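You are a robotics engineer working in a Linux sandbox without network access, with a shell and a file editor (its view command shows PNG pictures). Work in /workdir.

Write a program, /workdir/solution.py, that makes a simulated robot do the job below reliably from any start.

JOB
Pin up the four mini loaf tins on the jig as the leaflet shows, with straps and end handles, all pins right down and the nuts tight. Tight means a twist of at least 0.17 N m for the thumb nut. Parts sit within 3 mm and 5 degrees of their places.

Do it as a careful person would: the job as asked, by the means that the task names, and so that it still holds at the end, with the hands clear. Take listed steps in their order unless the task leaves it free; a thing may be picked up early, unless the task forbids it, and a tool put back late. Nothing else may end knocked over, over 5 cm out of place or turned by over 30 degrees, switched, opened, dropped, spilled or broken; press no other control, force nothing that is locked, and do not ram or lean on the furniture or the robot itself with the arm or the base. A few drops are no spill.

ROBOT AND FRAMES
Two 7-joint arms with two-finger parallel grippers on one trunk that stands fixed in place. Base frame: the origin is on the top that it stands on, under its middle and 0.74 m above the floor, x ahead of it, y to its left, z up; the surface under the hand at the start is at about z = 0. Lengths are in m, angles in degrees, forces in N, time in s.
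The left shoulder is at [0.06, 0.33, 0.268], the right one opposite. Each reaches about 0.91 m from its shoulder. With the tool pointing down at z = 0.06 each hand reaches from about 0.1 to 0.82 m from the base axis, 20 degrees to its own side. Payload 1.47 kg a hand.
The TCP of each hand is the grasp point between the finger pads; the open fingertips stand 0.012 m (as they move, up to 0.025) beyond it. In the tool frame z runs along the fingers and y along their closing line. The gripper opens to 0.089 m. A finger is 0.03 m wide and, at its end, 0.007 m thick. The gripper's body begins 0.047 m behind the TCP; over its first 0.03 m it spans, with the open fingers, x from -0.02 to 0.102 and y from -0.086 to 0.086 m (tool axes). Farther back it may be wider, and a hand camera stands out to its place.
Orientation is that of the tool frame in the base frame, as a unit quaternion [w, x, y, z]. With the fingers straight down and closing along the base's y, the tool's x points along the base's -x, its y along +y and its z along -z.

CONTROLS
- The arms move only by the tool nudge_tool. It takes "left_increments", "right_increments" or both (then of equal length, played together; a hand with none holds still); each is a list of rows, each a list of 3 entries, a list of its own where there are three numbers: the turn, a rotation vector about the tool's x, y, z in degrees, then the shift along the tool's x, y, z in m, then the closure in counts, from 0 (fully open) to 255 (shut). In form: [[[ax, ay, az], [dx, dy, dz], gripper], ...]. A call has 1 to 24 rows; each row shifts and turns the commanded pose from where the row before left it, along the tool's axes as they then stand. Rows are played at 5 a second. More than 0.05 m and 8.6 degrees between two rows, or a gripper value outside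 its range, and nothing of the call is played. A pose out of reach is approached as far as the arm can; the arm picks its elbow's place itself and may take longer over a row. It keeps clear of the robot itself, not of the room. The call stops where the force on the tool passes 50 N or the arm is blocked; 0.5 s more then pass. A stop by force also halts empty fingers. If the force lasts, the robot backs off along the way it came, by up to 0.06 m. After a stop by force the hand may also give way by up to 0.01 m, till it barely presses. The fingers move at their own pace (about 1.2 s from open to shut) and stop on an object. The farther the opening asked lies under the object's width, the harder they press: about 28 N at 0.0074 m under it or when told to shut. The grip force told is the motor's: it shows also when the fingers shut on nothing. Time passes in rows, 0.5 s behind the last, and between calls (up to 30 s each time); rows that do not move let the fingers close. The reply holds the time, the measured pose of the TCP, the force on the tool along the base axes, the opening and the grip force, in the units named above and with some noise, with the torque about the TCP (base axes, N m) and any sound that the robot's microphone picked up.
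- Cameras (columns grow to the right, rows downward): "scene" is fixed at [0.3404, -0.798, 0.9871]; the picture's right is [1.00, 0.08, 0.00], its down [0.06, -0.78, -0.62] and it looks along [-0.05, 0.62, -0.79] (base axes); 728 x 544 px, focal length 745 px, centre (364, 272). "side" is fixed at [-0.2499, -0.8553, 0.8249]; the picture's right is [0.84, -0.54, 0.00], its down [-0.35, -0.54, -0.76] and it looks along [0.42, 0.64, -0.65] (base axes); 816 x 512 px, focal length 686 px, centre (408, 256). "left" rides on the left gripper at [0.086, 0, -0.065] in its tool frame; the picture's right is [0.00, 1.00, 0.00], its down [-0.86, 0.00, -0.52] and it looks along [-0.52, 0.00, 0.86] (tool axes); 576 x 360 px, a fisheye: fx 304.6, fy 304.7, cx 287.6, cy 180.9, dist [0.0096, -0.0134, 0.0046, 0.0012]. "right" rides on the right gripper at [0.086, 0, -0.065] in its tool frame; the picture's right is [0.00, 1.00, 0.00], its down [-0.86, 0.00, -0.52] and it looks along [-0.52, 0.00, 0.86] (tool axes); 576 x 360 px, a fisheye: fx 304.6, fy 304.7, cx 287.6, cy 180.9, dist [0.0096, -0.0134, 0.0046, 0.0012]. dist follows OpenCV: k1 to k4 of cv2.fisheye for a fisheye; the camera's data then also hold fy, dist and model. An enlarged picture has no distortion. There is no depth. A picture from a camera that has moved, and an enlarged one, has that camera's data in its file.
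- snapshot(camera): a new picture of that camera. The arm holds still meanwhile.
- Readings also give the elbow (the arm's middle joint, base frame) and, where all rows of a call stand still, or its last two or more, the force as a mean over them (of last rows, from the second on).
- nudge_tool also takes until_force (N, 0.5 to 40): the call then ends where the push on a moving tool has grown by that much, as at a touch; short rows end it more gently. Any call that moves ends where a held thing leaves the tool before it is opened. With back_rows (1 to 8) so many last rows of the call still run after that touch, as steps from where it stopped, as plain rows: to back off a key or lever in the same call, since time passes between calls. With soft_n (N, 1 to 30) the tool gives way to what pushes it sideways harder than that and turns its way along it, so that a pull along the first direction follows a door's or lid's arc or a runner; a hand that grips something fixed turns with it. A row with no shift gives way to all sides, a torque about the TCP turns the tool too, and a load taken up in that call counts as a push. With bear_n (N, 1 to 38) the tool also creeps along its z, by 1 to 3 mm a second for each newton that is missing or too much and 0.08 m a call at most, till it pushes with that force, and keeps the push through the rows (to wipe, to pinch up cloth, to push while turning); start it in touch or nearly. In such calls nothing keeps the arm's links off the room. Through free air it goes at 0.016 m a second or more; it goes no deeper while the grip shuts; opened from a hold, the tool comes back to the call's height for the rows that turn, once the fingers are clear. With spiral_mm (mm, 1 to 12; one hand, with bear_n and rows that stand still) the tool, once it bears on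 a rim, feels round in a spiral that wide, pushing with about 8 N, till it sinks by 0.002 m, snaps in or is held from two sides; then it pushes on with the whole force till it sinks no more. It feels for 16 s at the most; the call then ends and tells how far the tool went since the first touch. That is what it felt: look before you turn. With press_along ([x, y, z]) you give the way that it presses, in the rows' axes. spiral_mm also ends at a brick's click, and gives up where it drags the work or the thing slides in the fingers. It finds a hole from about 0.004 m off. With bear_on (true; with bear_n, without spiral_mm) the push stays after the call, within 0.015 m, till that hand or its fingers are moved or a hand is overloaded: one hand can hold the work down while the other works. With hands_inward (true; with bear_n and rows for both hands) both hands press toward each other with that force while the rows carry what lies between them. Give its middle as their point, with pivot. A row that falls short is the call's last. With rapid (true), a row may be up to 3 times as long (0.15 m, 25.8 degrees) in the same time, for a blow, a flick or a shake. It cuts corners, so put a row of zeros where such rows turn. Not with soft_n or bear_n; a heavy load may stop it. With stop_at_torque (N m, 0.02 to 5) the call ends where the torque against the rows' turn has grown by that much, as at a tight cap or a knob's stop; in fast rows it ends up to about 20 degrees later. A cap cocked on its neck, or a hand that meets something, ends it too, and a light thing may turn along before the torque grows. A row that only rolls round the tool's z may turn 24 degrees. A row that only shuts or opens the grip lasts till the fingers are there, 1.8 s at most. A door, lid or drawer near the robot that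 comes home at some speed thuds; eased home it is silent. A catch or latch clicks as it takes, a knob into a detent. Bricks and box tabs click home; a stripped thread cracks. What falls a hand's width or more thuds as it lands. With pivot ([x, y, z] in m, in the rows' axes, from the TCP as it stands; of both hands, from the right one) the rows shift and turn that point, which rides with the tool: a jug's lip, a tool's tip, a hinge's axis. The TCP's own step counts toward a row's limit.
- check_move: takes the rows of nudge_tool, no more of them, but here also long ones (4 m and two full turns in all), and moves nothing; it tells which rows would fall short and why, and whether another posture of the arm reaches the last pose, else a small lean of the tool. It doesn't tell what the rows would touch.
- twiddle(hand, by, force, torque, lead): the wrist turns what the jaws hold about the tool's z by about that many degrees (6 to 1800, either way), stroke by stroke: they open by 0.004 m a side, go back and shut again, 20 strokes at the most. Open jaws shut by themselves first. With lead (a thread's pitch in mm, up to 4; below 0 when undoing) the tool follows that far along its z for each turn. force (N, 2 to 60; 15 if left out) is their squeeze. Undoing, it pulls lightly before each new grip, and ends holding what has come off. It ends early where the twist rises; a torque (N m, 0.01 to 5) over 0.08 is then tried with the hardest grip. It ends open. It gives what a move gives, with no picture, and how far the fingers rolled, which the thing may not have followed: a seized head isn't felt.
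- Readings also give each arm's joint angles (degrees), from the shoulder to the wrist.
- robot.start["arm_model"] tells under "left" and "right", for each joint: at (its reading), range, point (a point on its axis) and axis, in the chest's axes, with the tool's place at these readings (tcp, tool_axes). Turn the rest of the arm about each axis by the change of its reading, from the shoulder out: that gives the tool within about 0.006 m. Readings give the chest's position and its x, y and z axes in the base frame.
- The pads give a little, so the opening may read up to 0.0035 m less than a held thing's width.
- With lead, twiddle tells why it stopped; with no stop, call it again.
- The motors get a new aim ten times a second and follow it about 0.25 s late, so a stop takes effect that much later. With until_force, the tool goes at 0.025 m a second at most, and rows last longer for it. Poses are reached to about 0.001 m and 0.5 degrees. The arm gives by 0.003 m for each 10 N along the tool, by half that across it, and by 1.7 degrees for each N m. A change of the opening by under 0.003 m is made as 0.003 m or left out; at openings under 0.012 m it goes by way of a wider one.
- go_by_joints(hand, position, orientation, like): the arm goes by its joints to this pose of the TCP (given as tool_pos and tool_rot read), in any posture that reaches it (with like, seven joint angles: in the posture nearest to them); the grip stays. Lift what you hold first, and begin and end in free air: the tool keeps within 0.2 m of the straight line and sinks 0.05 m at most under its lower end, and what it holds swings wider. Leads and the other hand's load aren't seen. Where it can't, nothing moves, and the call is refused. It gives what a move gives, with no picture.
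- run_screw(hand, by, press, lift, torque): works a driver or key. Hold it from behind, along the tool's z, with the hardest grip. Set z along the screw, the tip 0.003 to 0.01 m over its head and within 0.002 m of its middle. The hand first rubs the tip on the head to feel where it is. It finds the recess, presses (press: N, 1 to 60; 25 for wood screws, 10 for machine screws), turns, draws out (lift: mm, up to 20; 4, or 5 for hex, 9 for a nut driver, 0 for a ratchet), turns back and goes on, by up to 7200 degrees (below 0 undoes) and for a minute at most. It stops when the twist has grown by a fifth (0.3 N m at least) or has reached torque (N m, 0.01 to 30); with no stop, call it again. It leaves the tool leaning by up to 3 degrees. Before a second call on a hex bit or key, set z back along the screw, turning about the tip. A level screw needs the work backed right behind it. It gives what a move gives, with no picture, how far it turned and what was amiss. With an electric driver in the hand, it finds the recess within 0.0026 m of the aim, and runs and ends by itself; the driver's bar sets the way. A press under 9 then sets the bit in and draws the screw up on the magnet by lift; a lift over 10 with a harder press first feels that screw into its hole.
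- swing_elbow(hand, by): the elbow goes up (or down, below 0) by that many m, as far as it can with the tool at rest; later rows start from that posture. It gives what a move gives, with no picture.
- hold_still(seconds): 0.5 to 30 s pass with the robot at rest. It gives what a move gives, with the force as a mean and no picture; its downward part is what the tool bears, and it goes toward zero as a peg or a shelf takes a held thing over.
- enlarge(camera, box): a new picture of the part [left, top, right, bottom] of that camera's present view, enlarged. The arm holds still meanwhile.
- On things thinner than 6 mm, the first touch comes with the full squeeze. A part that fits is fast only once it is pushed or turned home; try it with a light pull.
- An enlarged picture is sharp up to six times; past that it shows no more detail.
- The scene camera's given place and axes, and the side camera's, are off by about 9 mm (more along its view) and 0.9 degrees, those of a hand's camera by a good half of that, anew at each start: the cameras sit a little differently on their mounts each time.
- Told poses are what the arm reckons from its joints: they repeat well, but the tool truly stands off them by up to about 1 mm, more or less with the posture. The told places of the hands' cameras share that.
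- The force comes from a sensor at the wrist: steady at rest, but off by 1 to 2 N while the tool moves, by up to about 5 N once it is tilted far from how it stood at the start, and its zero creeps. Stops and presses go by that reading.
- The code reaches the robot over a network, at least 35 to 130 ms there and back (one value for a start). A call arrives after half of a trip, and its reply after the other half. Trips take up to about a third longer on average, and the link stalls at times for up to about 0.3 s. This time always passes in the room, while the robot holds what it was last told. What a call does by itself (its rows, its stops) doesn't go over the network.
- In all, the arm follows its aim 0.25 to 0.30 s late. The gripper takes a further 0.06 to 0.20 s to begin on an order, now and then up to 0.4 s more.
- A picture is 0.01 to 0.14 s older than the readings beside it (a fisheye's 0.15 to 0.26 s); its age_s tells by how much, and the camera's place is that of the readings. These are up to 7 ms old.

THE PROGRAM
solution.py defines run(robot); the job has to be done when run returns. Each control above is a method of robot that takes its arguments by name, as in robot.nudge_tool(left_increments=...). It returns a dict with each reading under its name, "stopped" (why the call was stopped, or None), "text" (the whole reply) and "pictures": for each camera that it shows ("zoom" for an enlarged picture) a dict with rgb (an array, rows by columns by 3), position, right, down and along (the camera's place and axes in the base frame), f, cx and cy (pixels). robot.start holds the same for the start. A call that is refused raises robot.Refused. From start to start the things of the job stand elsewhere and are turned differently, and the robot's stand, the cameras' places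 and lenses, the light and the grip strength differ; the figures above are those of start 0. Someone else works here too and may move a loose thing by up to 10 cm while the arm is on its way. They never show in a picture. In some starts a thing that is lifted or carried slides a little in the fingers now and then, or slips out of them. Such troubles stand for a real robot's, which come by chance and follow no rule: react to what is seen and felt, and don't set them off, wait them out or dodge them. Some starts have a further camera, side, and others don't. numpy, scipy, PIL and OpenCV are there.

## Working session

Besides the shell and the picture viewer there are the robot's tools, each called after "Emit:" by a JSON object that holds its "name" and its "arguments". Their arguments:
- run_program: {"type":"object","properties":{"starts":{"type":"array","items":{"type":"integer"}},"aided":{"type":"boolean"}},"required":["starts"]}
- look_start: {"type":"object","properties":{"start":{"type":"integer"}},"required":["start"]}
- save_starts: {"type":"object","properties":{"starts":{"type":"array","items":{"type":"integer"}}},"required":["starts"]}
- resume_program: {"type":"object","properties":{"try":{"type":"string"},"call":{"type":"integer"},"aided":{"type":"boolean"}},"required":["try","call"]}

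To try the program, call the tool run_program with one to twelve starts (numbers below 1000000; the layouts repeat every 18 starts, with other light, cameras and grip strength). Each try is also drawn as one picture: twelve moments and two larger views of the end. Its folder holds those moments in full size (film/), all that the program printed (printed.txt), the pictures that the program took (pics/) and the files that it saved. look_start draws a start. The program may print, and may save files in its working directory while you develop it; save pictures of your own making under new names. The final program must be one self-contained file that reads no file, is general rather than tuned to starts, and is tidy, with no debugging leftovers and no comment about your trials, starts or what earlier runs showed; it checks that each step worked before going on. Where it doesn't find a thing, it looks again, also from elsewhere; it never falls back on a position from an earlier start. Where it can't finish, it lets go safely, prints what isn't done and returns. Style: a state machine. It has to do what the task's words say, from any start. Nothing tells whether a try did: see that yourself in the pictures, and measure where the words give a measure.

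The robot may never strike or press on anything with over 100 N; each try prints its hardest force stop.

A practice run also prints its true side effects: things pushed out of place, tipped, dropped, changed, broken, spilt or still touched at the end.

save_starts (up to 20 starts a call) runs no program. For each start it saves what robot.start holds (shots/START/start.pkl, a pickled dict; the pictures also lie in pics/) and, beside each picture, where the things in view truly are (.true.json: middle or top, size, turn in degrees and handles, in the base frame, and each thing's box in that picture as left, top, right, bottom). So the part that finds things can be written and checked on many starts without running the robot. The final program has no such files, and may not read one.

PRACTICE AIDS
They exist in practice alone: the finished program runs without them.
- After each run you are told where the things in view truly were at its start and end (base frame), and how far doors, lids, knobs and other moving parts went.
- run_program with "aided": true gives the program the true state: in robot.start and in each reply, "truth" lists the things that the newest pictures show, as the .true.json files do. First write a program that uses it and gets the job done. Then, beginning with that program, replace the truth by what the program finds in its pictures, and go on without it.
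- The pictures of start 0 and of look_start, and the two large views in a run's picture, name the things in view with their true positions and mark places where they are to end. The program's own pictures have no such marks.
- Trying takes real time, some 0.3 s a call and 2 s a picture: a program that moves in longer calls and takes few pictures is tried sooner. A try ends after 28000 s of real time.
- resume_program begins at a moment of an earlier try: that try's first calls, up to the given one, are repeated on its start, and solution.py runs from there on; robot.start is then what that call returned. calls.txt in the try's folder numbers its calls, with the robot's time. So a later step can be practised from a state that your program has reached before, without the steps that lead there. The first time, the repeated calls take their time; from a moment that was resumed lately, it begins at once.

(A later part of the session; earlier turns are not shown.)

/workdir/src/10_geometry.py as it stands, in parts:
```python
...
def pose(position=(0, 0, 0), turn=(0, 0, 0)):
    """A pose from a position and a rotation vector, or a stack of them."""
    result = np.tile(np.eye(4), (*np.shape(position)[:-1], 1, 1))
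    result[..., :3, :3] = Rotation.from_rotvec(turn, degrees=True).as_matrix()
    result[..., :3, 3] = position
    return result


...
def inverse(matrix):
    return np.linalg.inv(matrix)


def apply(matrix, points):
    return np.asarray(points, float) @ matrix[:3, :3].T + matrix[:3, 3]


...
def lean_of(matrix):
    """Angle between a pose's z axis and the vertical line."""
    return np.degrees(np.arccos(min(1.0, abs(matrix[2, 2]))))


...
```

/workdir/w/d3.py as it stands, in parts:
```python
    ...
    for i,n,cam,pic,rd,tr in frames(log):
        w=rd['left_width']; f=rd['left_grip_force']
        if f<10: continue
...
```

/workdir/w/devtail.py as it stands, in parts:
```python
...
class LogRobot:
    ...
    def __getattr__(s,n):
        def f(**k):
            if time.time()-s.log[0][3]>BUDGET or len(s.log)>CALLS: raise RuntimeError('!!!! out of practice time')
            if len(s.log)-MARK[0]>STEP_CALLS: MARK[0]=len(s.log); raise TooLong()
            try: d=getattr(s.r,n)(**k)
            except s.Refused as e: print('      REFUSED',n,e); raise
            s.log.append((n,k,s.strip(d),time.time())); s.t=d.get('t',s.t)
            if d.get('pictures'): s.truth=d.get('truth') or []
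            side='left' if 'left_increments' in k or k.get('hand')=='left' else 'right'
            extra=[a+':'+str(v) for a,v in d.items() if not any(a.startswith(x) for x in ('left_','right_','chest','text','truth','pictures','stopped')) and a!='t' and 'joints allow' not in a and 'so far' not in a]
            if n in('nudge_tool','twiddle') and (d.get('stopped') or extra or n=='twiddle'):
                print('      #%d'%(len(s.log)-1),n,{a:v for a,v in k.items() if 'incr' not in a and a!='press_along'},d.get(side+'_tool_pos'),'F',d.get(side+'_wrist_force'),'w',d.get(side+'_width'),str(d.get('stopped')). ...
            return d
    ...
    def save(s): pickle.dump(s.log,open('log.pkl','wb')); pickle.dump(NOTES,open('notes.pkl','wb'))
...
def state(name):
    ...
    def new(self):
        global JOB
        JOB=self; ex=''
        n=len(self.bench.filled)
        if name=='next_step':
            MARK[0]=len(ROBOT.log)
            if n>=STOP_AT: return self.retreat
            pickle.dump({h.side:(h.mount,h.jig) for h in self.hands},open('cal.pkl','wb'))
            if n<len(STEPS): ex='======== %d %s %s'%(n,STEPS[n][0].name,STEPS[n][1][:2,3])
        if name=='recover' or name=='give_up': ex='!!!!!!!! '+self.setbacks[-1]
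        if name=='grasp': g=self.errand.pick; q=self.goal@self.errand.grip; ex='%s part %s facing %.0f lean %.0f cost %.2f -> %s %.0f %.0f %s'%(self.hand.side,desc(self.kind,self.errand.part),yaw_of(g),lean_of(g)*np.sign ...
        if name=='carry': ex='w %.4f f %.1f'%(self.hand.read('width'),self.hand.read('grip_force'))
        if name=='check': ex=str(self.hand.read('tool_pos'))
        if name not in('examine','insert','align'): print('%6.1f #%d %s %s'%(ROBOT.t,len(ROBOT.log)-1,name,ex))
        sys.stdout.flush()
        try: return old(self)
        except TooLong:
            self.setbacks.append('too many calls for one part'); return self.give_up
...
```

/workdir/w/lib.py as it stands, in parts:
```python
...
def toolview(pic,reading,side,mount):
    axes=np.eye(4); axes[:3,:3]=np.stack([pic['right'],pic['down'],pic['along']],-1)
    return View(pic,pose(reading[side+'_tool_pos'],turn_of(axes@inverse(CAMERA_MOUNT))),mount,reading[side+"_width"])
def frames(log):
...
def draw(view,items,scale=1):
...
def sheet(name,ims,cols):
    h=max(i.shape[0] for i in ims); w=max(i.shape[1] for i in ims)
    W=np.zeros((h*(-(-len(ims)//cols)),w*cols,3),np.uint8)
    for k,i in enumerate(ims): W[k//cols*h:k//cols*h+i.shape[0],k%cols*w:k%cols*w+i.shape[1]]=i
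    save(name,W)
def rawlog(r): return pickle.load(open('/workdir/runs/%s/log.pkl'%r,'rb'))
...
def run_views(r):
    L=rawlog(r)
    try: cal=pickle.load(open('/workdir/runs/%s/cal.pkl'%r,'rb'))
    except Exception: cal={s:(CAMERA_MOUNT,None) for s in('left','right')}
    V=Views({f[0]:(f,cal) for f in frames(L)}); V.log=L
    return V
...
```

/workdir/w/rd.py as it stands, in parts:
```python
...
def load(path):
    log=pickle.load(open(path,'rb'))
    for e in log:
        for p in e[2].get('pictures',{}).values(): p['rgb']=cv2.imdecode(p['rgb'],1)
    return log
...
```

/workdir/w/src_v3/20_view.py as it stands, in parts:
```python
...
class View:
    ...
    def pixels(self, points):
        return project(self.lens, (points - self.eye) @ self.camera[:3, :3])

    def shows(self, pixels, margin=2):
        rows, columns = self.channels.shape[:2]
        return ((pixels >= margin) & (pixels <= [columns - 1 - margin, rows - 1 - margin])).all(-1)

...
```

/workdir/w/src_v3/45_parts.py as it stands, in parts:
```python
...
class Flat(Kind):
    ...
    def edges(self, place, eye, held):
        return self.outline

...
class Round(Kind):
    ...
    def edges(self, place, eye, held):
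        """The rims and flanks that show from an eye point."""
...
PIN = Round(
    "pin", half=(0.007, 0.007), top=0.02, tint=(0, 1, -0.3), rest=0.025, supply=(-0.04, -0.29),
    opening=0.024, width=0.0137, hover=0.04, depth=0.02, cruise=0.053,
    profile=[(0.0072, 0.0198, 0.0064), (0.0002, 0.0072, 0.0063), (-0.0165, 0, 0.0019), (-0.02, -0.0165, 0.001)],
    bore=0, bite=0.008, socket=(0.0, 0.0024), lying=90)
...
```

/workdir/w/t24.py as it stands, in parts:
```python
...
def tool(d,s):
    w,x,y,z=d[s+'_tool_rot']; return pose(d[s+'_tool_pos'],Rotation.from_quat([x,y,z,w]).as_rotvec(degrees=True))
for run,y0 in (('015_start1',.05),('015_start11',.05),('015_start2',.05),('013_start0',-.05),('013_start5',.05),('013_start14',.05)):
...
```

```bash
cd /workdir; grep -v "no way" runs/018_start12/out.txt | cut -c1-210 | awk '/======== 14 /{f=1} f' | head -100
```

```text
 539.0 #363 next_step ======== 14 end handle [ 0.    -0.176]
 539.0 #363 search 
      #368 spot (0.191 -0.274 z-0 l0 y-195) (0.132 -0.381 z-0 l0 y-166)
 545.9 #368 approach 
      #368 to_seat 11 errands [('l', 1.0), ('l', 1.0), ('l', 1.5)]
      #372 look 0.91 d [-1.5 -1.1  0. ]  
 550.4 #373 grasp left part (0.190 -0.275 z0 l0 y-195) facing -15 lean -0 cost 1.01 -> seat -0 0 
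 555.5 #376 carry w 0.0022 f 23.8
      #379 in_grip 0.88 d [-0.1  0.2  1.5] [-0.1 -0.1 -0.6] 
      #382 nudge_tool {'until_force': 4} [0.3011, 0.0561, 0.0935] F [0.1, 0.1, 0.6] w 0.0022 row 10 (left): touch 
 565.1 #383 check [0.3011, 0.0562, 0.0934]
      #385 look 0.62 d [ 0.5 -1.2  0. ]  
 566.7 #385 next_step ======== 15 end handle [0.    0.176]
 566.7 #385 approach 
      #385 to_seat 6 errands [('l', 2.7), ('l', 3.1), ('l', 3.3)]
      #390 look 0.88 d [-0.9 -0.6  0. ]  
 575.4 #391 grasp left part (0.131 -0.382 z0 l0 y-168) facing 192 lean 0 cost 2.68 -> seat -0 0 
 580.3 #394 carry w 0.0022 f 23.6
      #398 in_grip 0.86 d [0.4 0.  1.3] [-0.1  0.1  0. ] 
      #401 nudge_tool {'until_force': 4} [0.3001, 0.4433, 0.0928] F [0.2, 0.0, 0.3] w 0.0022 row 10 (left): touch 
 597.3 #402 check [0.3, 0.4434, 0.0928]
      #404 look 0.49 d [-0.2 -0.5  0. ]  
 599.0 #404 next_step ======== 16 thumb nut [-0.032 -0.176]
 599.0 #404 search 
      #409 spot (0.025 -0.355 z4 l0 y0) (-0.062 -0.356 z4 l0 y0) (-0.019 -0.355 z4 l0 y0) (-0.104 -0.356 z4 l0 y0)
 606.4 #409 approach 
      #409 to_seat 96 errands [('l', 0.8), ('l', 0.8), ('l', 0.8)]
      #413 look 0.78 d [ 0.4  0.1 -0. ]  
 611.7 #414 grasp left part (-0.019 -0.355 z4 l0 y-180) facing 0 lean -0 cost 0.78 -> seat -0 0 
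 616.0 #417 carry w 0.0248 f 26.9
      #420 in_grip 0.87 d [0.1 0.2 0.4] [-0.3 -0.2 -0. ] 
      #420 sight_socket [ 0.2 -0.7]
      #423 nudge_tool {'until_force': 4} [0.2679, 0.074, 0.1144] F [0.1, -0.1, 0.3] w 0.0248 row 6 (left): touch 
 625.2 #424 tighten 
      #427 twiddle {'hand': 'left', 'by': 1800, 'lead': 1.0, 'torque': 0.25, 'force': 15} [0.2685, 0.074, 0.1128] F [0.1, -0.1, -0.1] w 0.0381 None ['fingers rolled:1110.0', 'strokes:7']
      #429 twiddle {'hand': 'left', 'by': 1800, 'lead': 1.0, 'torque': 0.25, 'force': 15} [0.2681, 0.0739, 0.11] F [0.1, 0.1, -0.2] w 0.0381 None ['fingers rolled:900.0', 'strokes:6']
      #431 twiddle {'hand': 'left', 'by': 1800, 'lead': 1.0, 'torque': 0.25, 'force': 15} [0.2682, 0.0738, 0.1108] F [0.0, 0.1, -0.5] w 0.0381 the twist at the wrist rose to the torque asked for ['fingers rolle
 791.6 #431 check [0.2682, 0.0738, 0.1108]
      #435 nudge_tool {'until_force': 6} [0.2678, 0.0734, 0.1168] F [0.0, 0.3, 0.7] w 0.0041 row 8 (left): touch 
      #436 touch_top -0.5
 799.0 #436 next_step ======== 17 thumb nut [ 0.032 -0.176]
 799.0 #436 approach 
      #436 to_seat 72 errands [('l', 0.8), ('l', 0.8), ('l', 0.9)]
      #441 look 0.88 d [-0.5  0.2 -0. ]  
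 804.5 #442 grasp left part (0.024 -0.355 z4 l0 y90) facing 270 lean 0 cost 0.76 -> seat 270 0 
 808.8 #445 carry w 0.0237 f 26.5
      #448 in_grip 0.82 d [ 0.1  0.2 -0.2] [-0.1  0.1  0. ] 
      #448 sight_socket [-0.1 -0.1]
      #451 nudge_tool {'until_force': 4} [0.3326, 0.0738, 0.1229] F [0.1, 0.2, -0.8] w 0.0237 row 4 (left): touch 
 821.2 #453 tighten 
      #456 twiddle {'hand': 'left', 'by': 1800, 'lead': 1.0, 'torque': 0.25, 'force': 15} [0.3317, 0.0739, 0.1093] F [0.2, 0.1, -0.2] w 0.0359 None ['fingers rolled:1000.0', 'strokes:7']
      #458 twiddle {'hand': 'left', 'by': 1800, 'lead': 1.0, 'torque': 0.25, 'force': 15} [0.3321, 0.0738, 0.1085] F [0.0, 0.2, -0.2] w 0.0359 None ['fingers rolled:910.0', 'strokes:6']
      #460 twiddle {'hand': 'left', 'by': 1800, 'lead': 1.0, 'torque': 0.25, 'force': 15} [0.3322, 0.074, 0.1097] F [0.2, 0.4, -0.2] w 0.0363 the twist at the wrist rose to the torque asked for ['fingers rolled
 999.0 #460 check [0.3322, 0.074, 0.1097]
      #464 nudge_tool {'until_force': 6} [0.332, 0.0737, 0.1168] F [-0.1, 0.5, 0.4] w 0.0044 row 8 (left): touch 
      #465 touch_top -0.5
1006.4 #465 next_step ======== 18 thumb nut [-0.032  0.176]
1006.4 #465 approach 
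      #465 to_seat 48 errands [('l', 2.7), ('l', 2.7), ('l', 2.7)]
      #469 look 0.81 d [-0.4  0.5 -0. ]  
1012.0 #470 grasp left part (-0.062 -0.355 z4 l0 y-180) facing 0 lean -15 cost 2.67 -> seat 90 -15 
1016.3 #473 carry w 0.0248 f 26.7
      #477 in_grip 0.91 d [-0.5  0.3  0.4] [0.1 0.  0. ] 
      #477 sight_socket [0.3 0.2]
      #480 nudge_tool {'until_force': 4} [0.2681, 0.4307, 0.1141] F [0.3, 0.1, 0.2] w 0.0248 row 6 (left): touch 
1030.7 #481 tighten 
      #484 twiddle {'hand': 'left', 'by': 1800, 'lead': 1.0, 'torque': 0.25, 'force': 15} [0.2679, 0.4257, 0.112] F [-0.1, 0.3, -0.5] w 0.0381 None ['fingers rolled:1170.0', 'strokes:7']
      #486 twiddle {'hand': 'left', 'by': 1800, 'lead': 1.0, 'torque': 0.25, 'force': 15} [0.2686, 0.4258, 0.1098] F [-0.2, 0.4, -0.4] w 0.0381 None ['fingers rolled:900.0', 'strokes:6']
      #488 twiddle {'hand': 'left', 'by': 1800, 'lead': 1.0, 'torque': 0.25, 'force': 15} [0.268, 0.4269, 0.11] F [-0.2, 0.4, -0.2] w 0.0385 the twist at the wrist rose to the torque asked for ['fingers rolled:
1188.3 #488 check [0.268, 0.4269, 0.11]
      #492 nudge_tool {'until_force': 6} [0.2691, 0.4262, 0.1169] F [-0.1, 0.1, 0.4] w 0.0048 row 8 (left): touch 
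      #493 touch_top -0.4
1195.8 #493 next_step ======== 19 thumb nut [0.032 0.176]
1195.8 #493 approach 
      #493 to_seat 24 errands [('l', 2.2), ('l', 2.3), ('l', 2.3)]
      #498 look 0.90 d [-0.6  1.1 -0. ]  
1203.2 #499 grasp left part (-0.105 -0.355 z4 l0 y90) facing 270 lean -0 cost 2.20 -> seat -0 0 
1207.9 #502 carry w 0.0237 f 27.0
      #506 in_grip 0.87 d [ 0.4  0.3 -0. ] [-0. -0.  0.] 
      #506 sight_socket [-0.3 -0.3]
      #509 nudge_tool {'until_force': 4} [0.332, 0.4261, 0.116] F [0.1, 0.2, 0.0] w 0.0237 row 7 (left): touch 
1221.9 #510 tighten 
      #513 twiddle {'hand': 'left', 'by': 1800, 'lead': 1.0, 'torque': 0.25, 'force': 15} [0.3321, 0.426, 0.1132] F [-0.1, 0.1, -0.3] w 0.0359 None ['fingers rolled:1080.0', 'strokes:7']
      #515 twiddle {'hand': 'left', 'by': 1800, 'lead': 1.0, 'torque': 0.25, 'force': 15} [0.3327, 0.4252, 0.111] F [-0.1, 0.0, -0.4] w 0.0359 None ['fingers rolled:900.0', 'strokes:6']
      #517 twiddle {'hand': 'left', 'by': 1800, 'lead': 1.0, 'torque': 0.25, 'force': 15} [0.3322, 0.4261, 0.11] F [-0.2, 0.1, -0.4] w 0.0363 the twist at the wrist rose to the torque asked for ['fingers rolled
1386.3 #517 check [0.3322, 0.4261, 0.11]
      #521 nudge_tool {'until_force': 6} [0.3326, 0.4259, 0.1167] F [-0.2, 0.0, 0.1] w 0.0044 row 9 (left): touch 
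      #522 touch_top -0.6
1393.8 #522 next_step 
1393.8 #522 retreat 
END t 1401.2
```

```bash
cd /workdir; grep -n '!!!!' runs/018_start1/out.txt | cut -c1-170 | head -8; grep -v "no way" runs/018_start1/out.txt | cut -c1-330 | awk '/#647 in_grip/{f=1} f' | head -40; cat > w/tm.py <<'E'
from lib import *
import sys
for r in sys.argv[1:]:
    L=rawlog(r); T=Counter(); N=Counter()
    for a,b in zip(L,L[1:]):
        n=b[0]+('!' if b[0]=='check_move' and 'fall short' in b[2]['text'] else ''); T[n]+=b[3]-a[3]; N[n]+=1
    print(r,'total %.0f s'%(L[-1][3]-L[0][3]),{k:(N[k],round(v)) for k,v in T.items()})
E
cd w; python3 tm.py 018_start1 018_start12; nproc
```

```text
11:  88.5 #54 recover !!!!!!!! the tin was no longer where it had been seen
80: 225.2 #140 recover !!!!!!!! the tin lay where it could not be gripped
171: 440.8 #300 recover !!!!!!!! the left arm did not get there (stopped in row 22 (left hand): the held thing left the tool; the commanded pose is now the measured one)
174: 451.8 #309 recover !!!!!!!! the pin was not felt in its place
209: 537.1 #371 recover !!!!!!!! the left arm did not get there (stopped in row 24 (left hand): the held thing left the tool; the commanded pose is now the measured one)
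249: 612.6 #446 recover !!!!!!!! the pin lay where it could not be gripped
276: 634.0 #473 recover !!!!!!!! the left arm did not get there (stopped in row 5 (left hand): the held thing left the tool; the commanded pose is now the measured one)
300: 671.7 #509 recover !!!!!!!! the pin lay otherwise than it had seemed
      #647 in_grip 0.80 d [ 0.4 -0.2 -0.1] [ 0.5 -0.6 -0. ] 
      #647 sight_socket [0. 0.]
      #650 nudge_tool {'until_force': 4} [0.2504, 0.1501, 0.1054] F [-0.1, -0.3, 0.9] w 0.0132 row 4 (right): touch 
      #652 nudge_tool {'bear_n': 12, 'spiral_mm': 3.5} [0.2522, 0.1502, 0.0951] F [0.0, -0.4, -0.4] w 0.0132 row 2 (right): it sank and bears again, or is held from two sides ['the right tool went since the first touch:[0.0017, -0.002, -0.0097]']
 846.8 #653 check [0.2519, 0.1505, 0.0963]
      #658 touch_top -6.5
 855.0 #658 recover !!!!!!!! the pin was not felt in its place
 857.9 #661 search 
      #674 spot (-0.029 0.118 z60 l90 y-137)
 866.3 #674 approach 
      #674 to_seat 4 errands [('l', 0.8), ('l', 1.3), ('r', 4.3)]
      #682 look 0.84 d [ 0.1 -0.5  0. ] (-0.031 0.118 z60 l90 y-136) 
 889.5 #683 grasp left part (-0.031 0.118 z60 l90 y-136) facing 224 lean 55 cost 0.82 -> seat 225 -35 
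      #684 nudge_tool {'until_force': 5} [0.278, 0.1759, 0.0887] F [-0.7, -0.3, 1.4] w 0.0241 row 9 (left): touch 
 894.7 #686 carry w 0.0137 f 27.6
      #689 in_grip 0.74 d [-0.3  0.6 -0.2] [0.5 2.2 0. ] 
      #689 sight_socket [0. 0.]
      #692 nudge_tool {'until_force': 4} [0.253, 0.15, 0.0916] F [0.0, 0.5, 1.2] w 0.0137 row 10 (left): touch 
 903.9 #692 give_up !!!!!!!! too many calls for one part
Stopped because too many calls for one part. Not done: 2 x pin, 2 x end handle, 4 x thumb nut
 903.9 #692 retreat 
END t 913.9
018_start1 total 1321 s {'swing_elbow': (21, 30), 'nudge_tool': (352, 868), 'snapshot': (24, 47), 'check_move': (173, 131), 'enlarge': (104, 216), 'check_move!': (23, 30)}
018_start12 total 1943 s {'nudge_tool': (344, 831), 'snapshot': (7, 14), 'swing_elbow': (16, 23), 'check_move': (91, 55), 'enlarge': (57, 109), 'twiddle': (12, 911)}
2
```

```bash
cd /workdir; cat > w/q1.py <<'E'
from lib import *
V=run_views('018_start1'); L=V.log
for rng,side in ((range(469,474),'left'),(range(584,590),'left'),(range(638,659),'right')):
  for i in rng:
    n,k,d,_=L[i]
    if side+'_tool_rot' in d:
        w,x,y,z=d[side+'_tool_rot']; p=pose((0,0,0),Rotation.from_quat([x,y,z,w]).as_rotvec(degrees=True))
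        print(i,n,len(k.get(side+'_increments',[])),d.get(side+'_tool_pos'),'lean %.0f'%lean_of(p),d.get(side+'_wrist_force'),d.get(side+'_width'),d.get(side+'_grip_force'),str(d.get('stopped'))[:50])
N=pickle.load(open('/workdir/runs/018_start1/notes.pkl','rb'))
ims=[]
for i,what,kind,starts,r in N:
    if i in(469,509,583,637,645,647,682,689):
        v=V[i][0]; ims.append(cv2.resize(draw(v,[(PIN.edges(r[0],v.eye,what=='in_grip'),r[0],'%d %.2f'%(i,r[1]),(0,255,0))]),(400,400)))
sheet('/workdir/w/a.png',ims,4)
E
cd w; python3 q1.py; cd ..;  grep -v "no way" runs/018_start1/out.txt | cut -c1-230 | awk '/#29[0-9] grasp/{f=1} f' | head -14
```

```text
470 nudge_tool 1 [0.5321, 0.512, 0.051] lean 0 [-0.1, 0.0, 0.4] 0.0249 0.1 None
471 nudge_tool 9 [0.5323, 0.5117, 0.0267] lean 0 [-0.3, -0.1, 0.0] 0.0249 0.0 None
472 nudge_tool 1 [0.5324, 0.5115, 0.0264] lean 0 [-0.1, -0.2, 0.2] 0.0132 27.7 None
473 nudge_tool 5 [0.5328, 0.511, 0.0743] lean 0 [-0.2, -0.5, -0.1] 0.0 22.7 stopped in row 5 (left hand): the held thing left 
584 nudge_tool 1 [0.5241, 0.5009, 0.0504] lean 0 [-0.4, -0.1, 0.1] 0.0244 0.1 None
585 nudge_tool 8 [0.5247, 0.5009, 0.0264] lean 0 [0.0, -0.2, 0.3] 0.0244 0.0 None
586 nudge_tool 1 [0.5249, 0.501, 0.0266] lean 0 [-0.1, -0.1, 0.6] 0.0132 28.0 None
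587 nudge_tool 5 [0.524, 0.5008, 0.08] lean 0 [0.2, -0.3, -0.2] 0.0132 27.8 None
589 nudge_tool 10 [0.4226, 0.3195, 0.0602] lean 0 [0.3, -0.4, 0.2] 0.0 21.4 stopped in row 8 (left hand): the held thing left 
638 nudge_tool 1 [0.429, 0.3063, 0.0436] lean 45 [-0.1, -0.5, 0.2] 0.0249 0.0 None
639 nudge_tool 8 [0.4209, 0.3224, 0.0287] lean 45 [0.2, -2.1, 3.2] 0.0249 0.3 None
640 nudge_tool 1 [0.4197, 0.3227, 0.0289] lean 45 [-0.8, -1.8, 3.8] 0.0132 28.2 None
641 nudge_tool 5 [0.4202, 0.3227, 0.0799] lean 45 [-0.1, -0.4, -0.1] 0.0132 28.4 None
643 nudge_tool 24 [0.4048, 0.3053, 0.1318] lean 41 [0.0, -0.3, -0.2] 0.0132 27.8 None
644 nudge_tool 12 [0.251, 0.1506, 0.1088] lean 45 [0.0, -0.4, 0.1] 0.0132 27.9 None
646 nudge_tool 4 [0.2498, 0.1502, 0.1136] lean 33 [0.0, -0.4, 0.0] 0.0132 28.5 None
648 nudge_tool 1 [0.2505, 0.1496, 0.1141] lean 33 [-0.2, -0.5, -0.2] 0.0132 28.2 None
649 nudge_tool 1 [0.2504, 0.1499, 0.1101] lean 33 [-0.2, -0.2, 0.1] 0.0132 27.4 None
650 nudge_tool 11 [0.2504, 0.1501, 0.1054] lean 33 [-0.1, -0.3, 0.9] 0.0132 28.1 stopped in row 4 (right hand): the force on the to
651 nudge_tool 10 [0.2504, 0.1521, 0.1049] lean 34 [0.5, -1.5, 8.1] 0.0132 27.9 None
652 nudge_tool 2 [0.2522, 0.1502, 0.0951] lean 34 [0.0, -0.4, -0.4] 0.0132 28.1 stopped in row 2 (right hand): it sank and bears a
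653 nudge_tool 1 [0.2519, 0.1505, 0.0963] lean 34 [-0.4, -0.3, 0.0] 0.0263 0.1 None
654 nudge_tool 4 [0.2519, 0.1496, 0.1356] lean 34 [-0.1, -0.2, 0.1] 0.0263 0.0 None
655 nudge_tool 8 [0.267, 0.1675, 0.1328] lean 0 [-0.4, -0.3, 0.3] 0.0048 0.1 None
656 nudge_tool 2 [0.2679, 0.167, 0.1183] lean 0 [-0.4, -0.4, 0.5] 0.0048 0.0 None
657 nudge_tool 9 [0.2672, 0.1673, 0.1006] lean 0 [0.0, -0.3, 0.5] 0.0048 0.1 None
658 nudge_tool 3 [0.267, 0.1671, 0.127] lean 0 [-0.4, -0.2, 0.0] 0.0048 0.1 None
 431.5 #295 grasp left part (-0.018 -0.301 z25 l0 y-225) facing -45 lean -0 cost 1.41 -> seat -45 0 
 435.9 #298 carry w 0.0137 f 28.3
      #300 nudge_tool {} [0.2689, 0.0873, 0.1384] F [-0.5, 0.0, 0.1] w 0.0 row 22 (left): the held thing left the tool ['heard:thud']
 440.8 #300 recover !!!!!!!! the left arm did not get there (stopped in row 22 (left hand): the held thing left the tool; the commanded pose is now the measured one)
 444.0 #304 check [0.2688, 0.0877, 0.178]
      #309 touch_top -6.1
 451.8 #309 recover !!!!!!!! the pin was not felt in its place
 454.3 #312 search 
      #317 spot 
 457.2 #317 approach 
      #317 to_seat 116 errands [('r', 1.4), ('r', 1.4), ('r', 1.4)]
      #321 look 0.86 d [-1.  0. -0.] (-0.063 -0.302 z25 l0 y90) 
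 462.8 #322 grasp left part (-0.063 -0.302 z25 l0 y90) facing 270 lean -0 cost 1.42 -> seat -45 0 
 467.9 #325 carry w 0.0137 f 27.7
```

View /workdir/w/a.png

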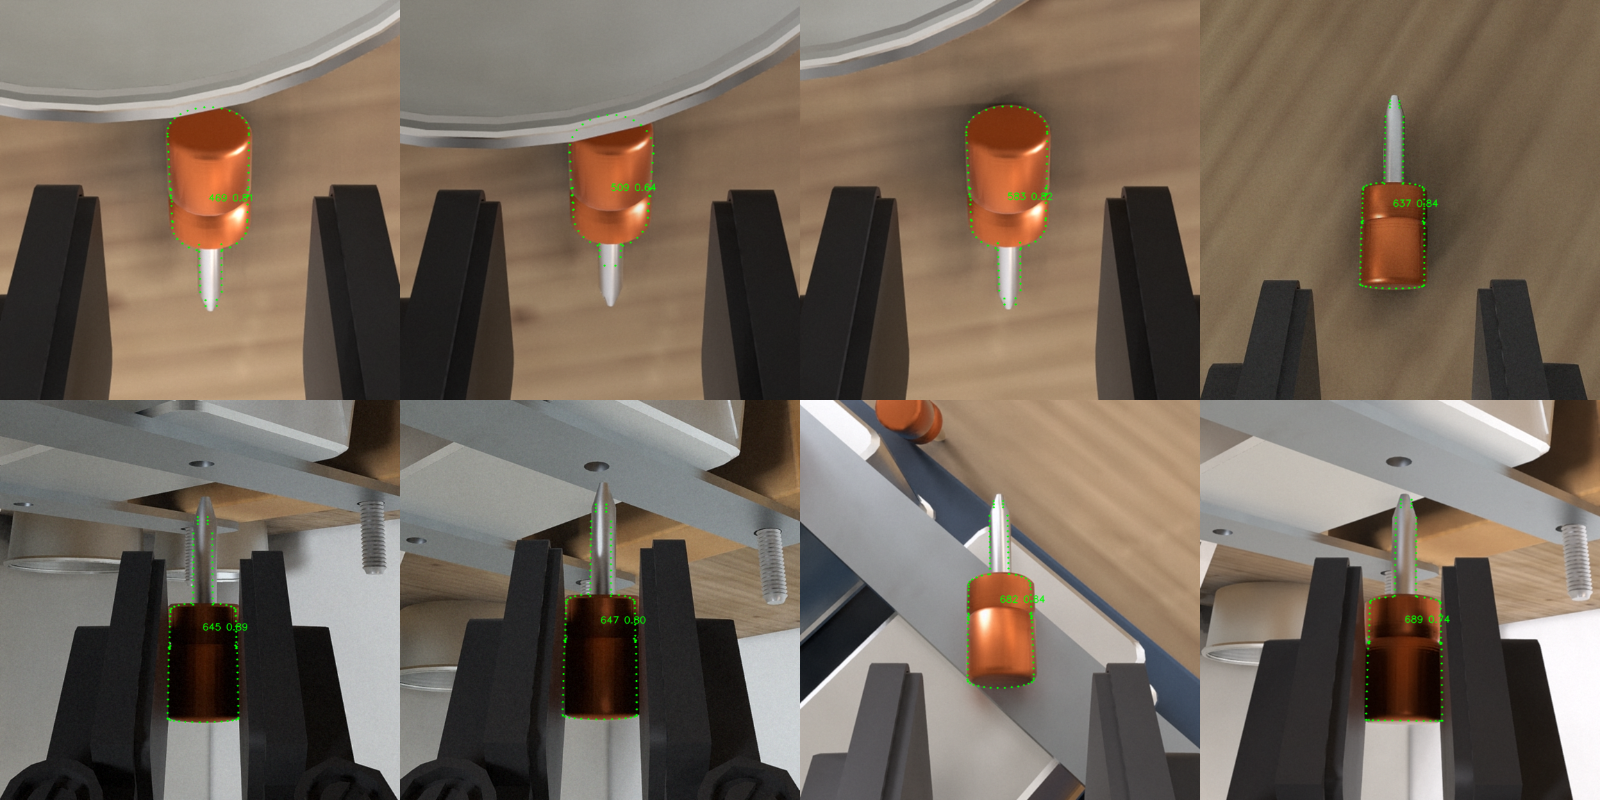

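```bash
cd /workdir; cat > w/q1.py <<'E'
from lib import *
V=run_views('018_start1'); L=V.log
ims=[]
for i in sorted(V):
    if i>309 and V.kind(i)=='snapshot':
        v,jig=V[i][:2]; px=v.pixels(np.array([0.225,0.092,0.019]))
        if v.shows(px,25):
            c=px.astype(int); im=np.pad(v.lens['rgb'],((50,50),(50,50),(0,0)))[c[1]:c[1]+100,c[0]:c[0]+100]
            im=cv2.resize(im,(400,400),interpolation=cv2.INTER_CUBIC); cv2.putText(im,str(i),(5,20),0,.6,(0,255,0)); ims.append(im)
sheet('/workdir/w/a.png',ims[:8],4)
v=V[637][0]; N=pickle.load(open('/workdir/runs/018_start1/notes.pkl','rb'))
r=[n for n in N if n[0]==637][0][4][0]
z,y=np.meshgrid(np.arange(-0.024,0.024,0.00004),np.arange(-0.01,0.01,0.00004))
eye=apply(inverse(r),v.eye); side=np.cross((0,0,1),eye); side/=np.linalg.norm(side)
im=cv2.remap(v.lens['rgb'],v.pixels(apply(r,y[...,None]*side+z[...,None]*np.array([0,0,1.]))).astype(np.float32),None,cv2.INTER_CUBIC)
for k in range(-24,24,2): im[::6,int((k+24)*25)]=(0,255,255); cv2.putText(im,str(k),(int((k+24)*25),12),0,.4,(255,255,0))
for k in range(-10,10,2): im[int((k+10)*25),::6]=(0,255,255)
save('/workdir/w/b.png',im)
E
cd w; python3 q1.py
```

```text
(no output)
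```

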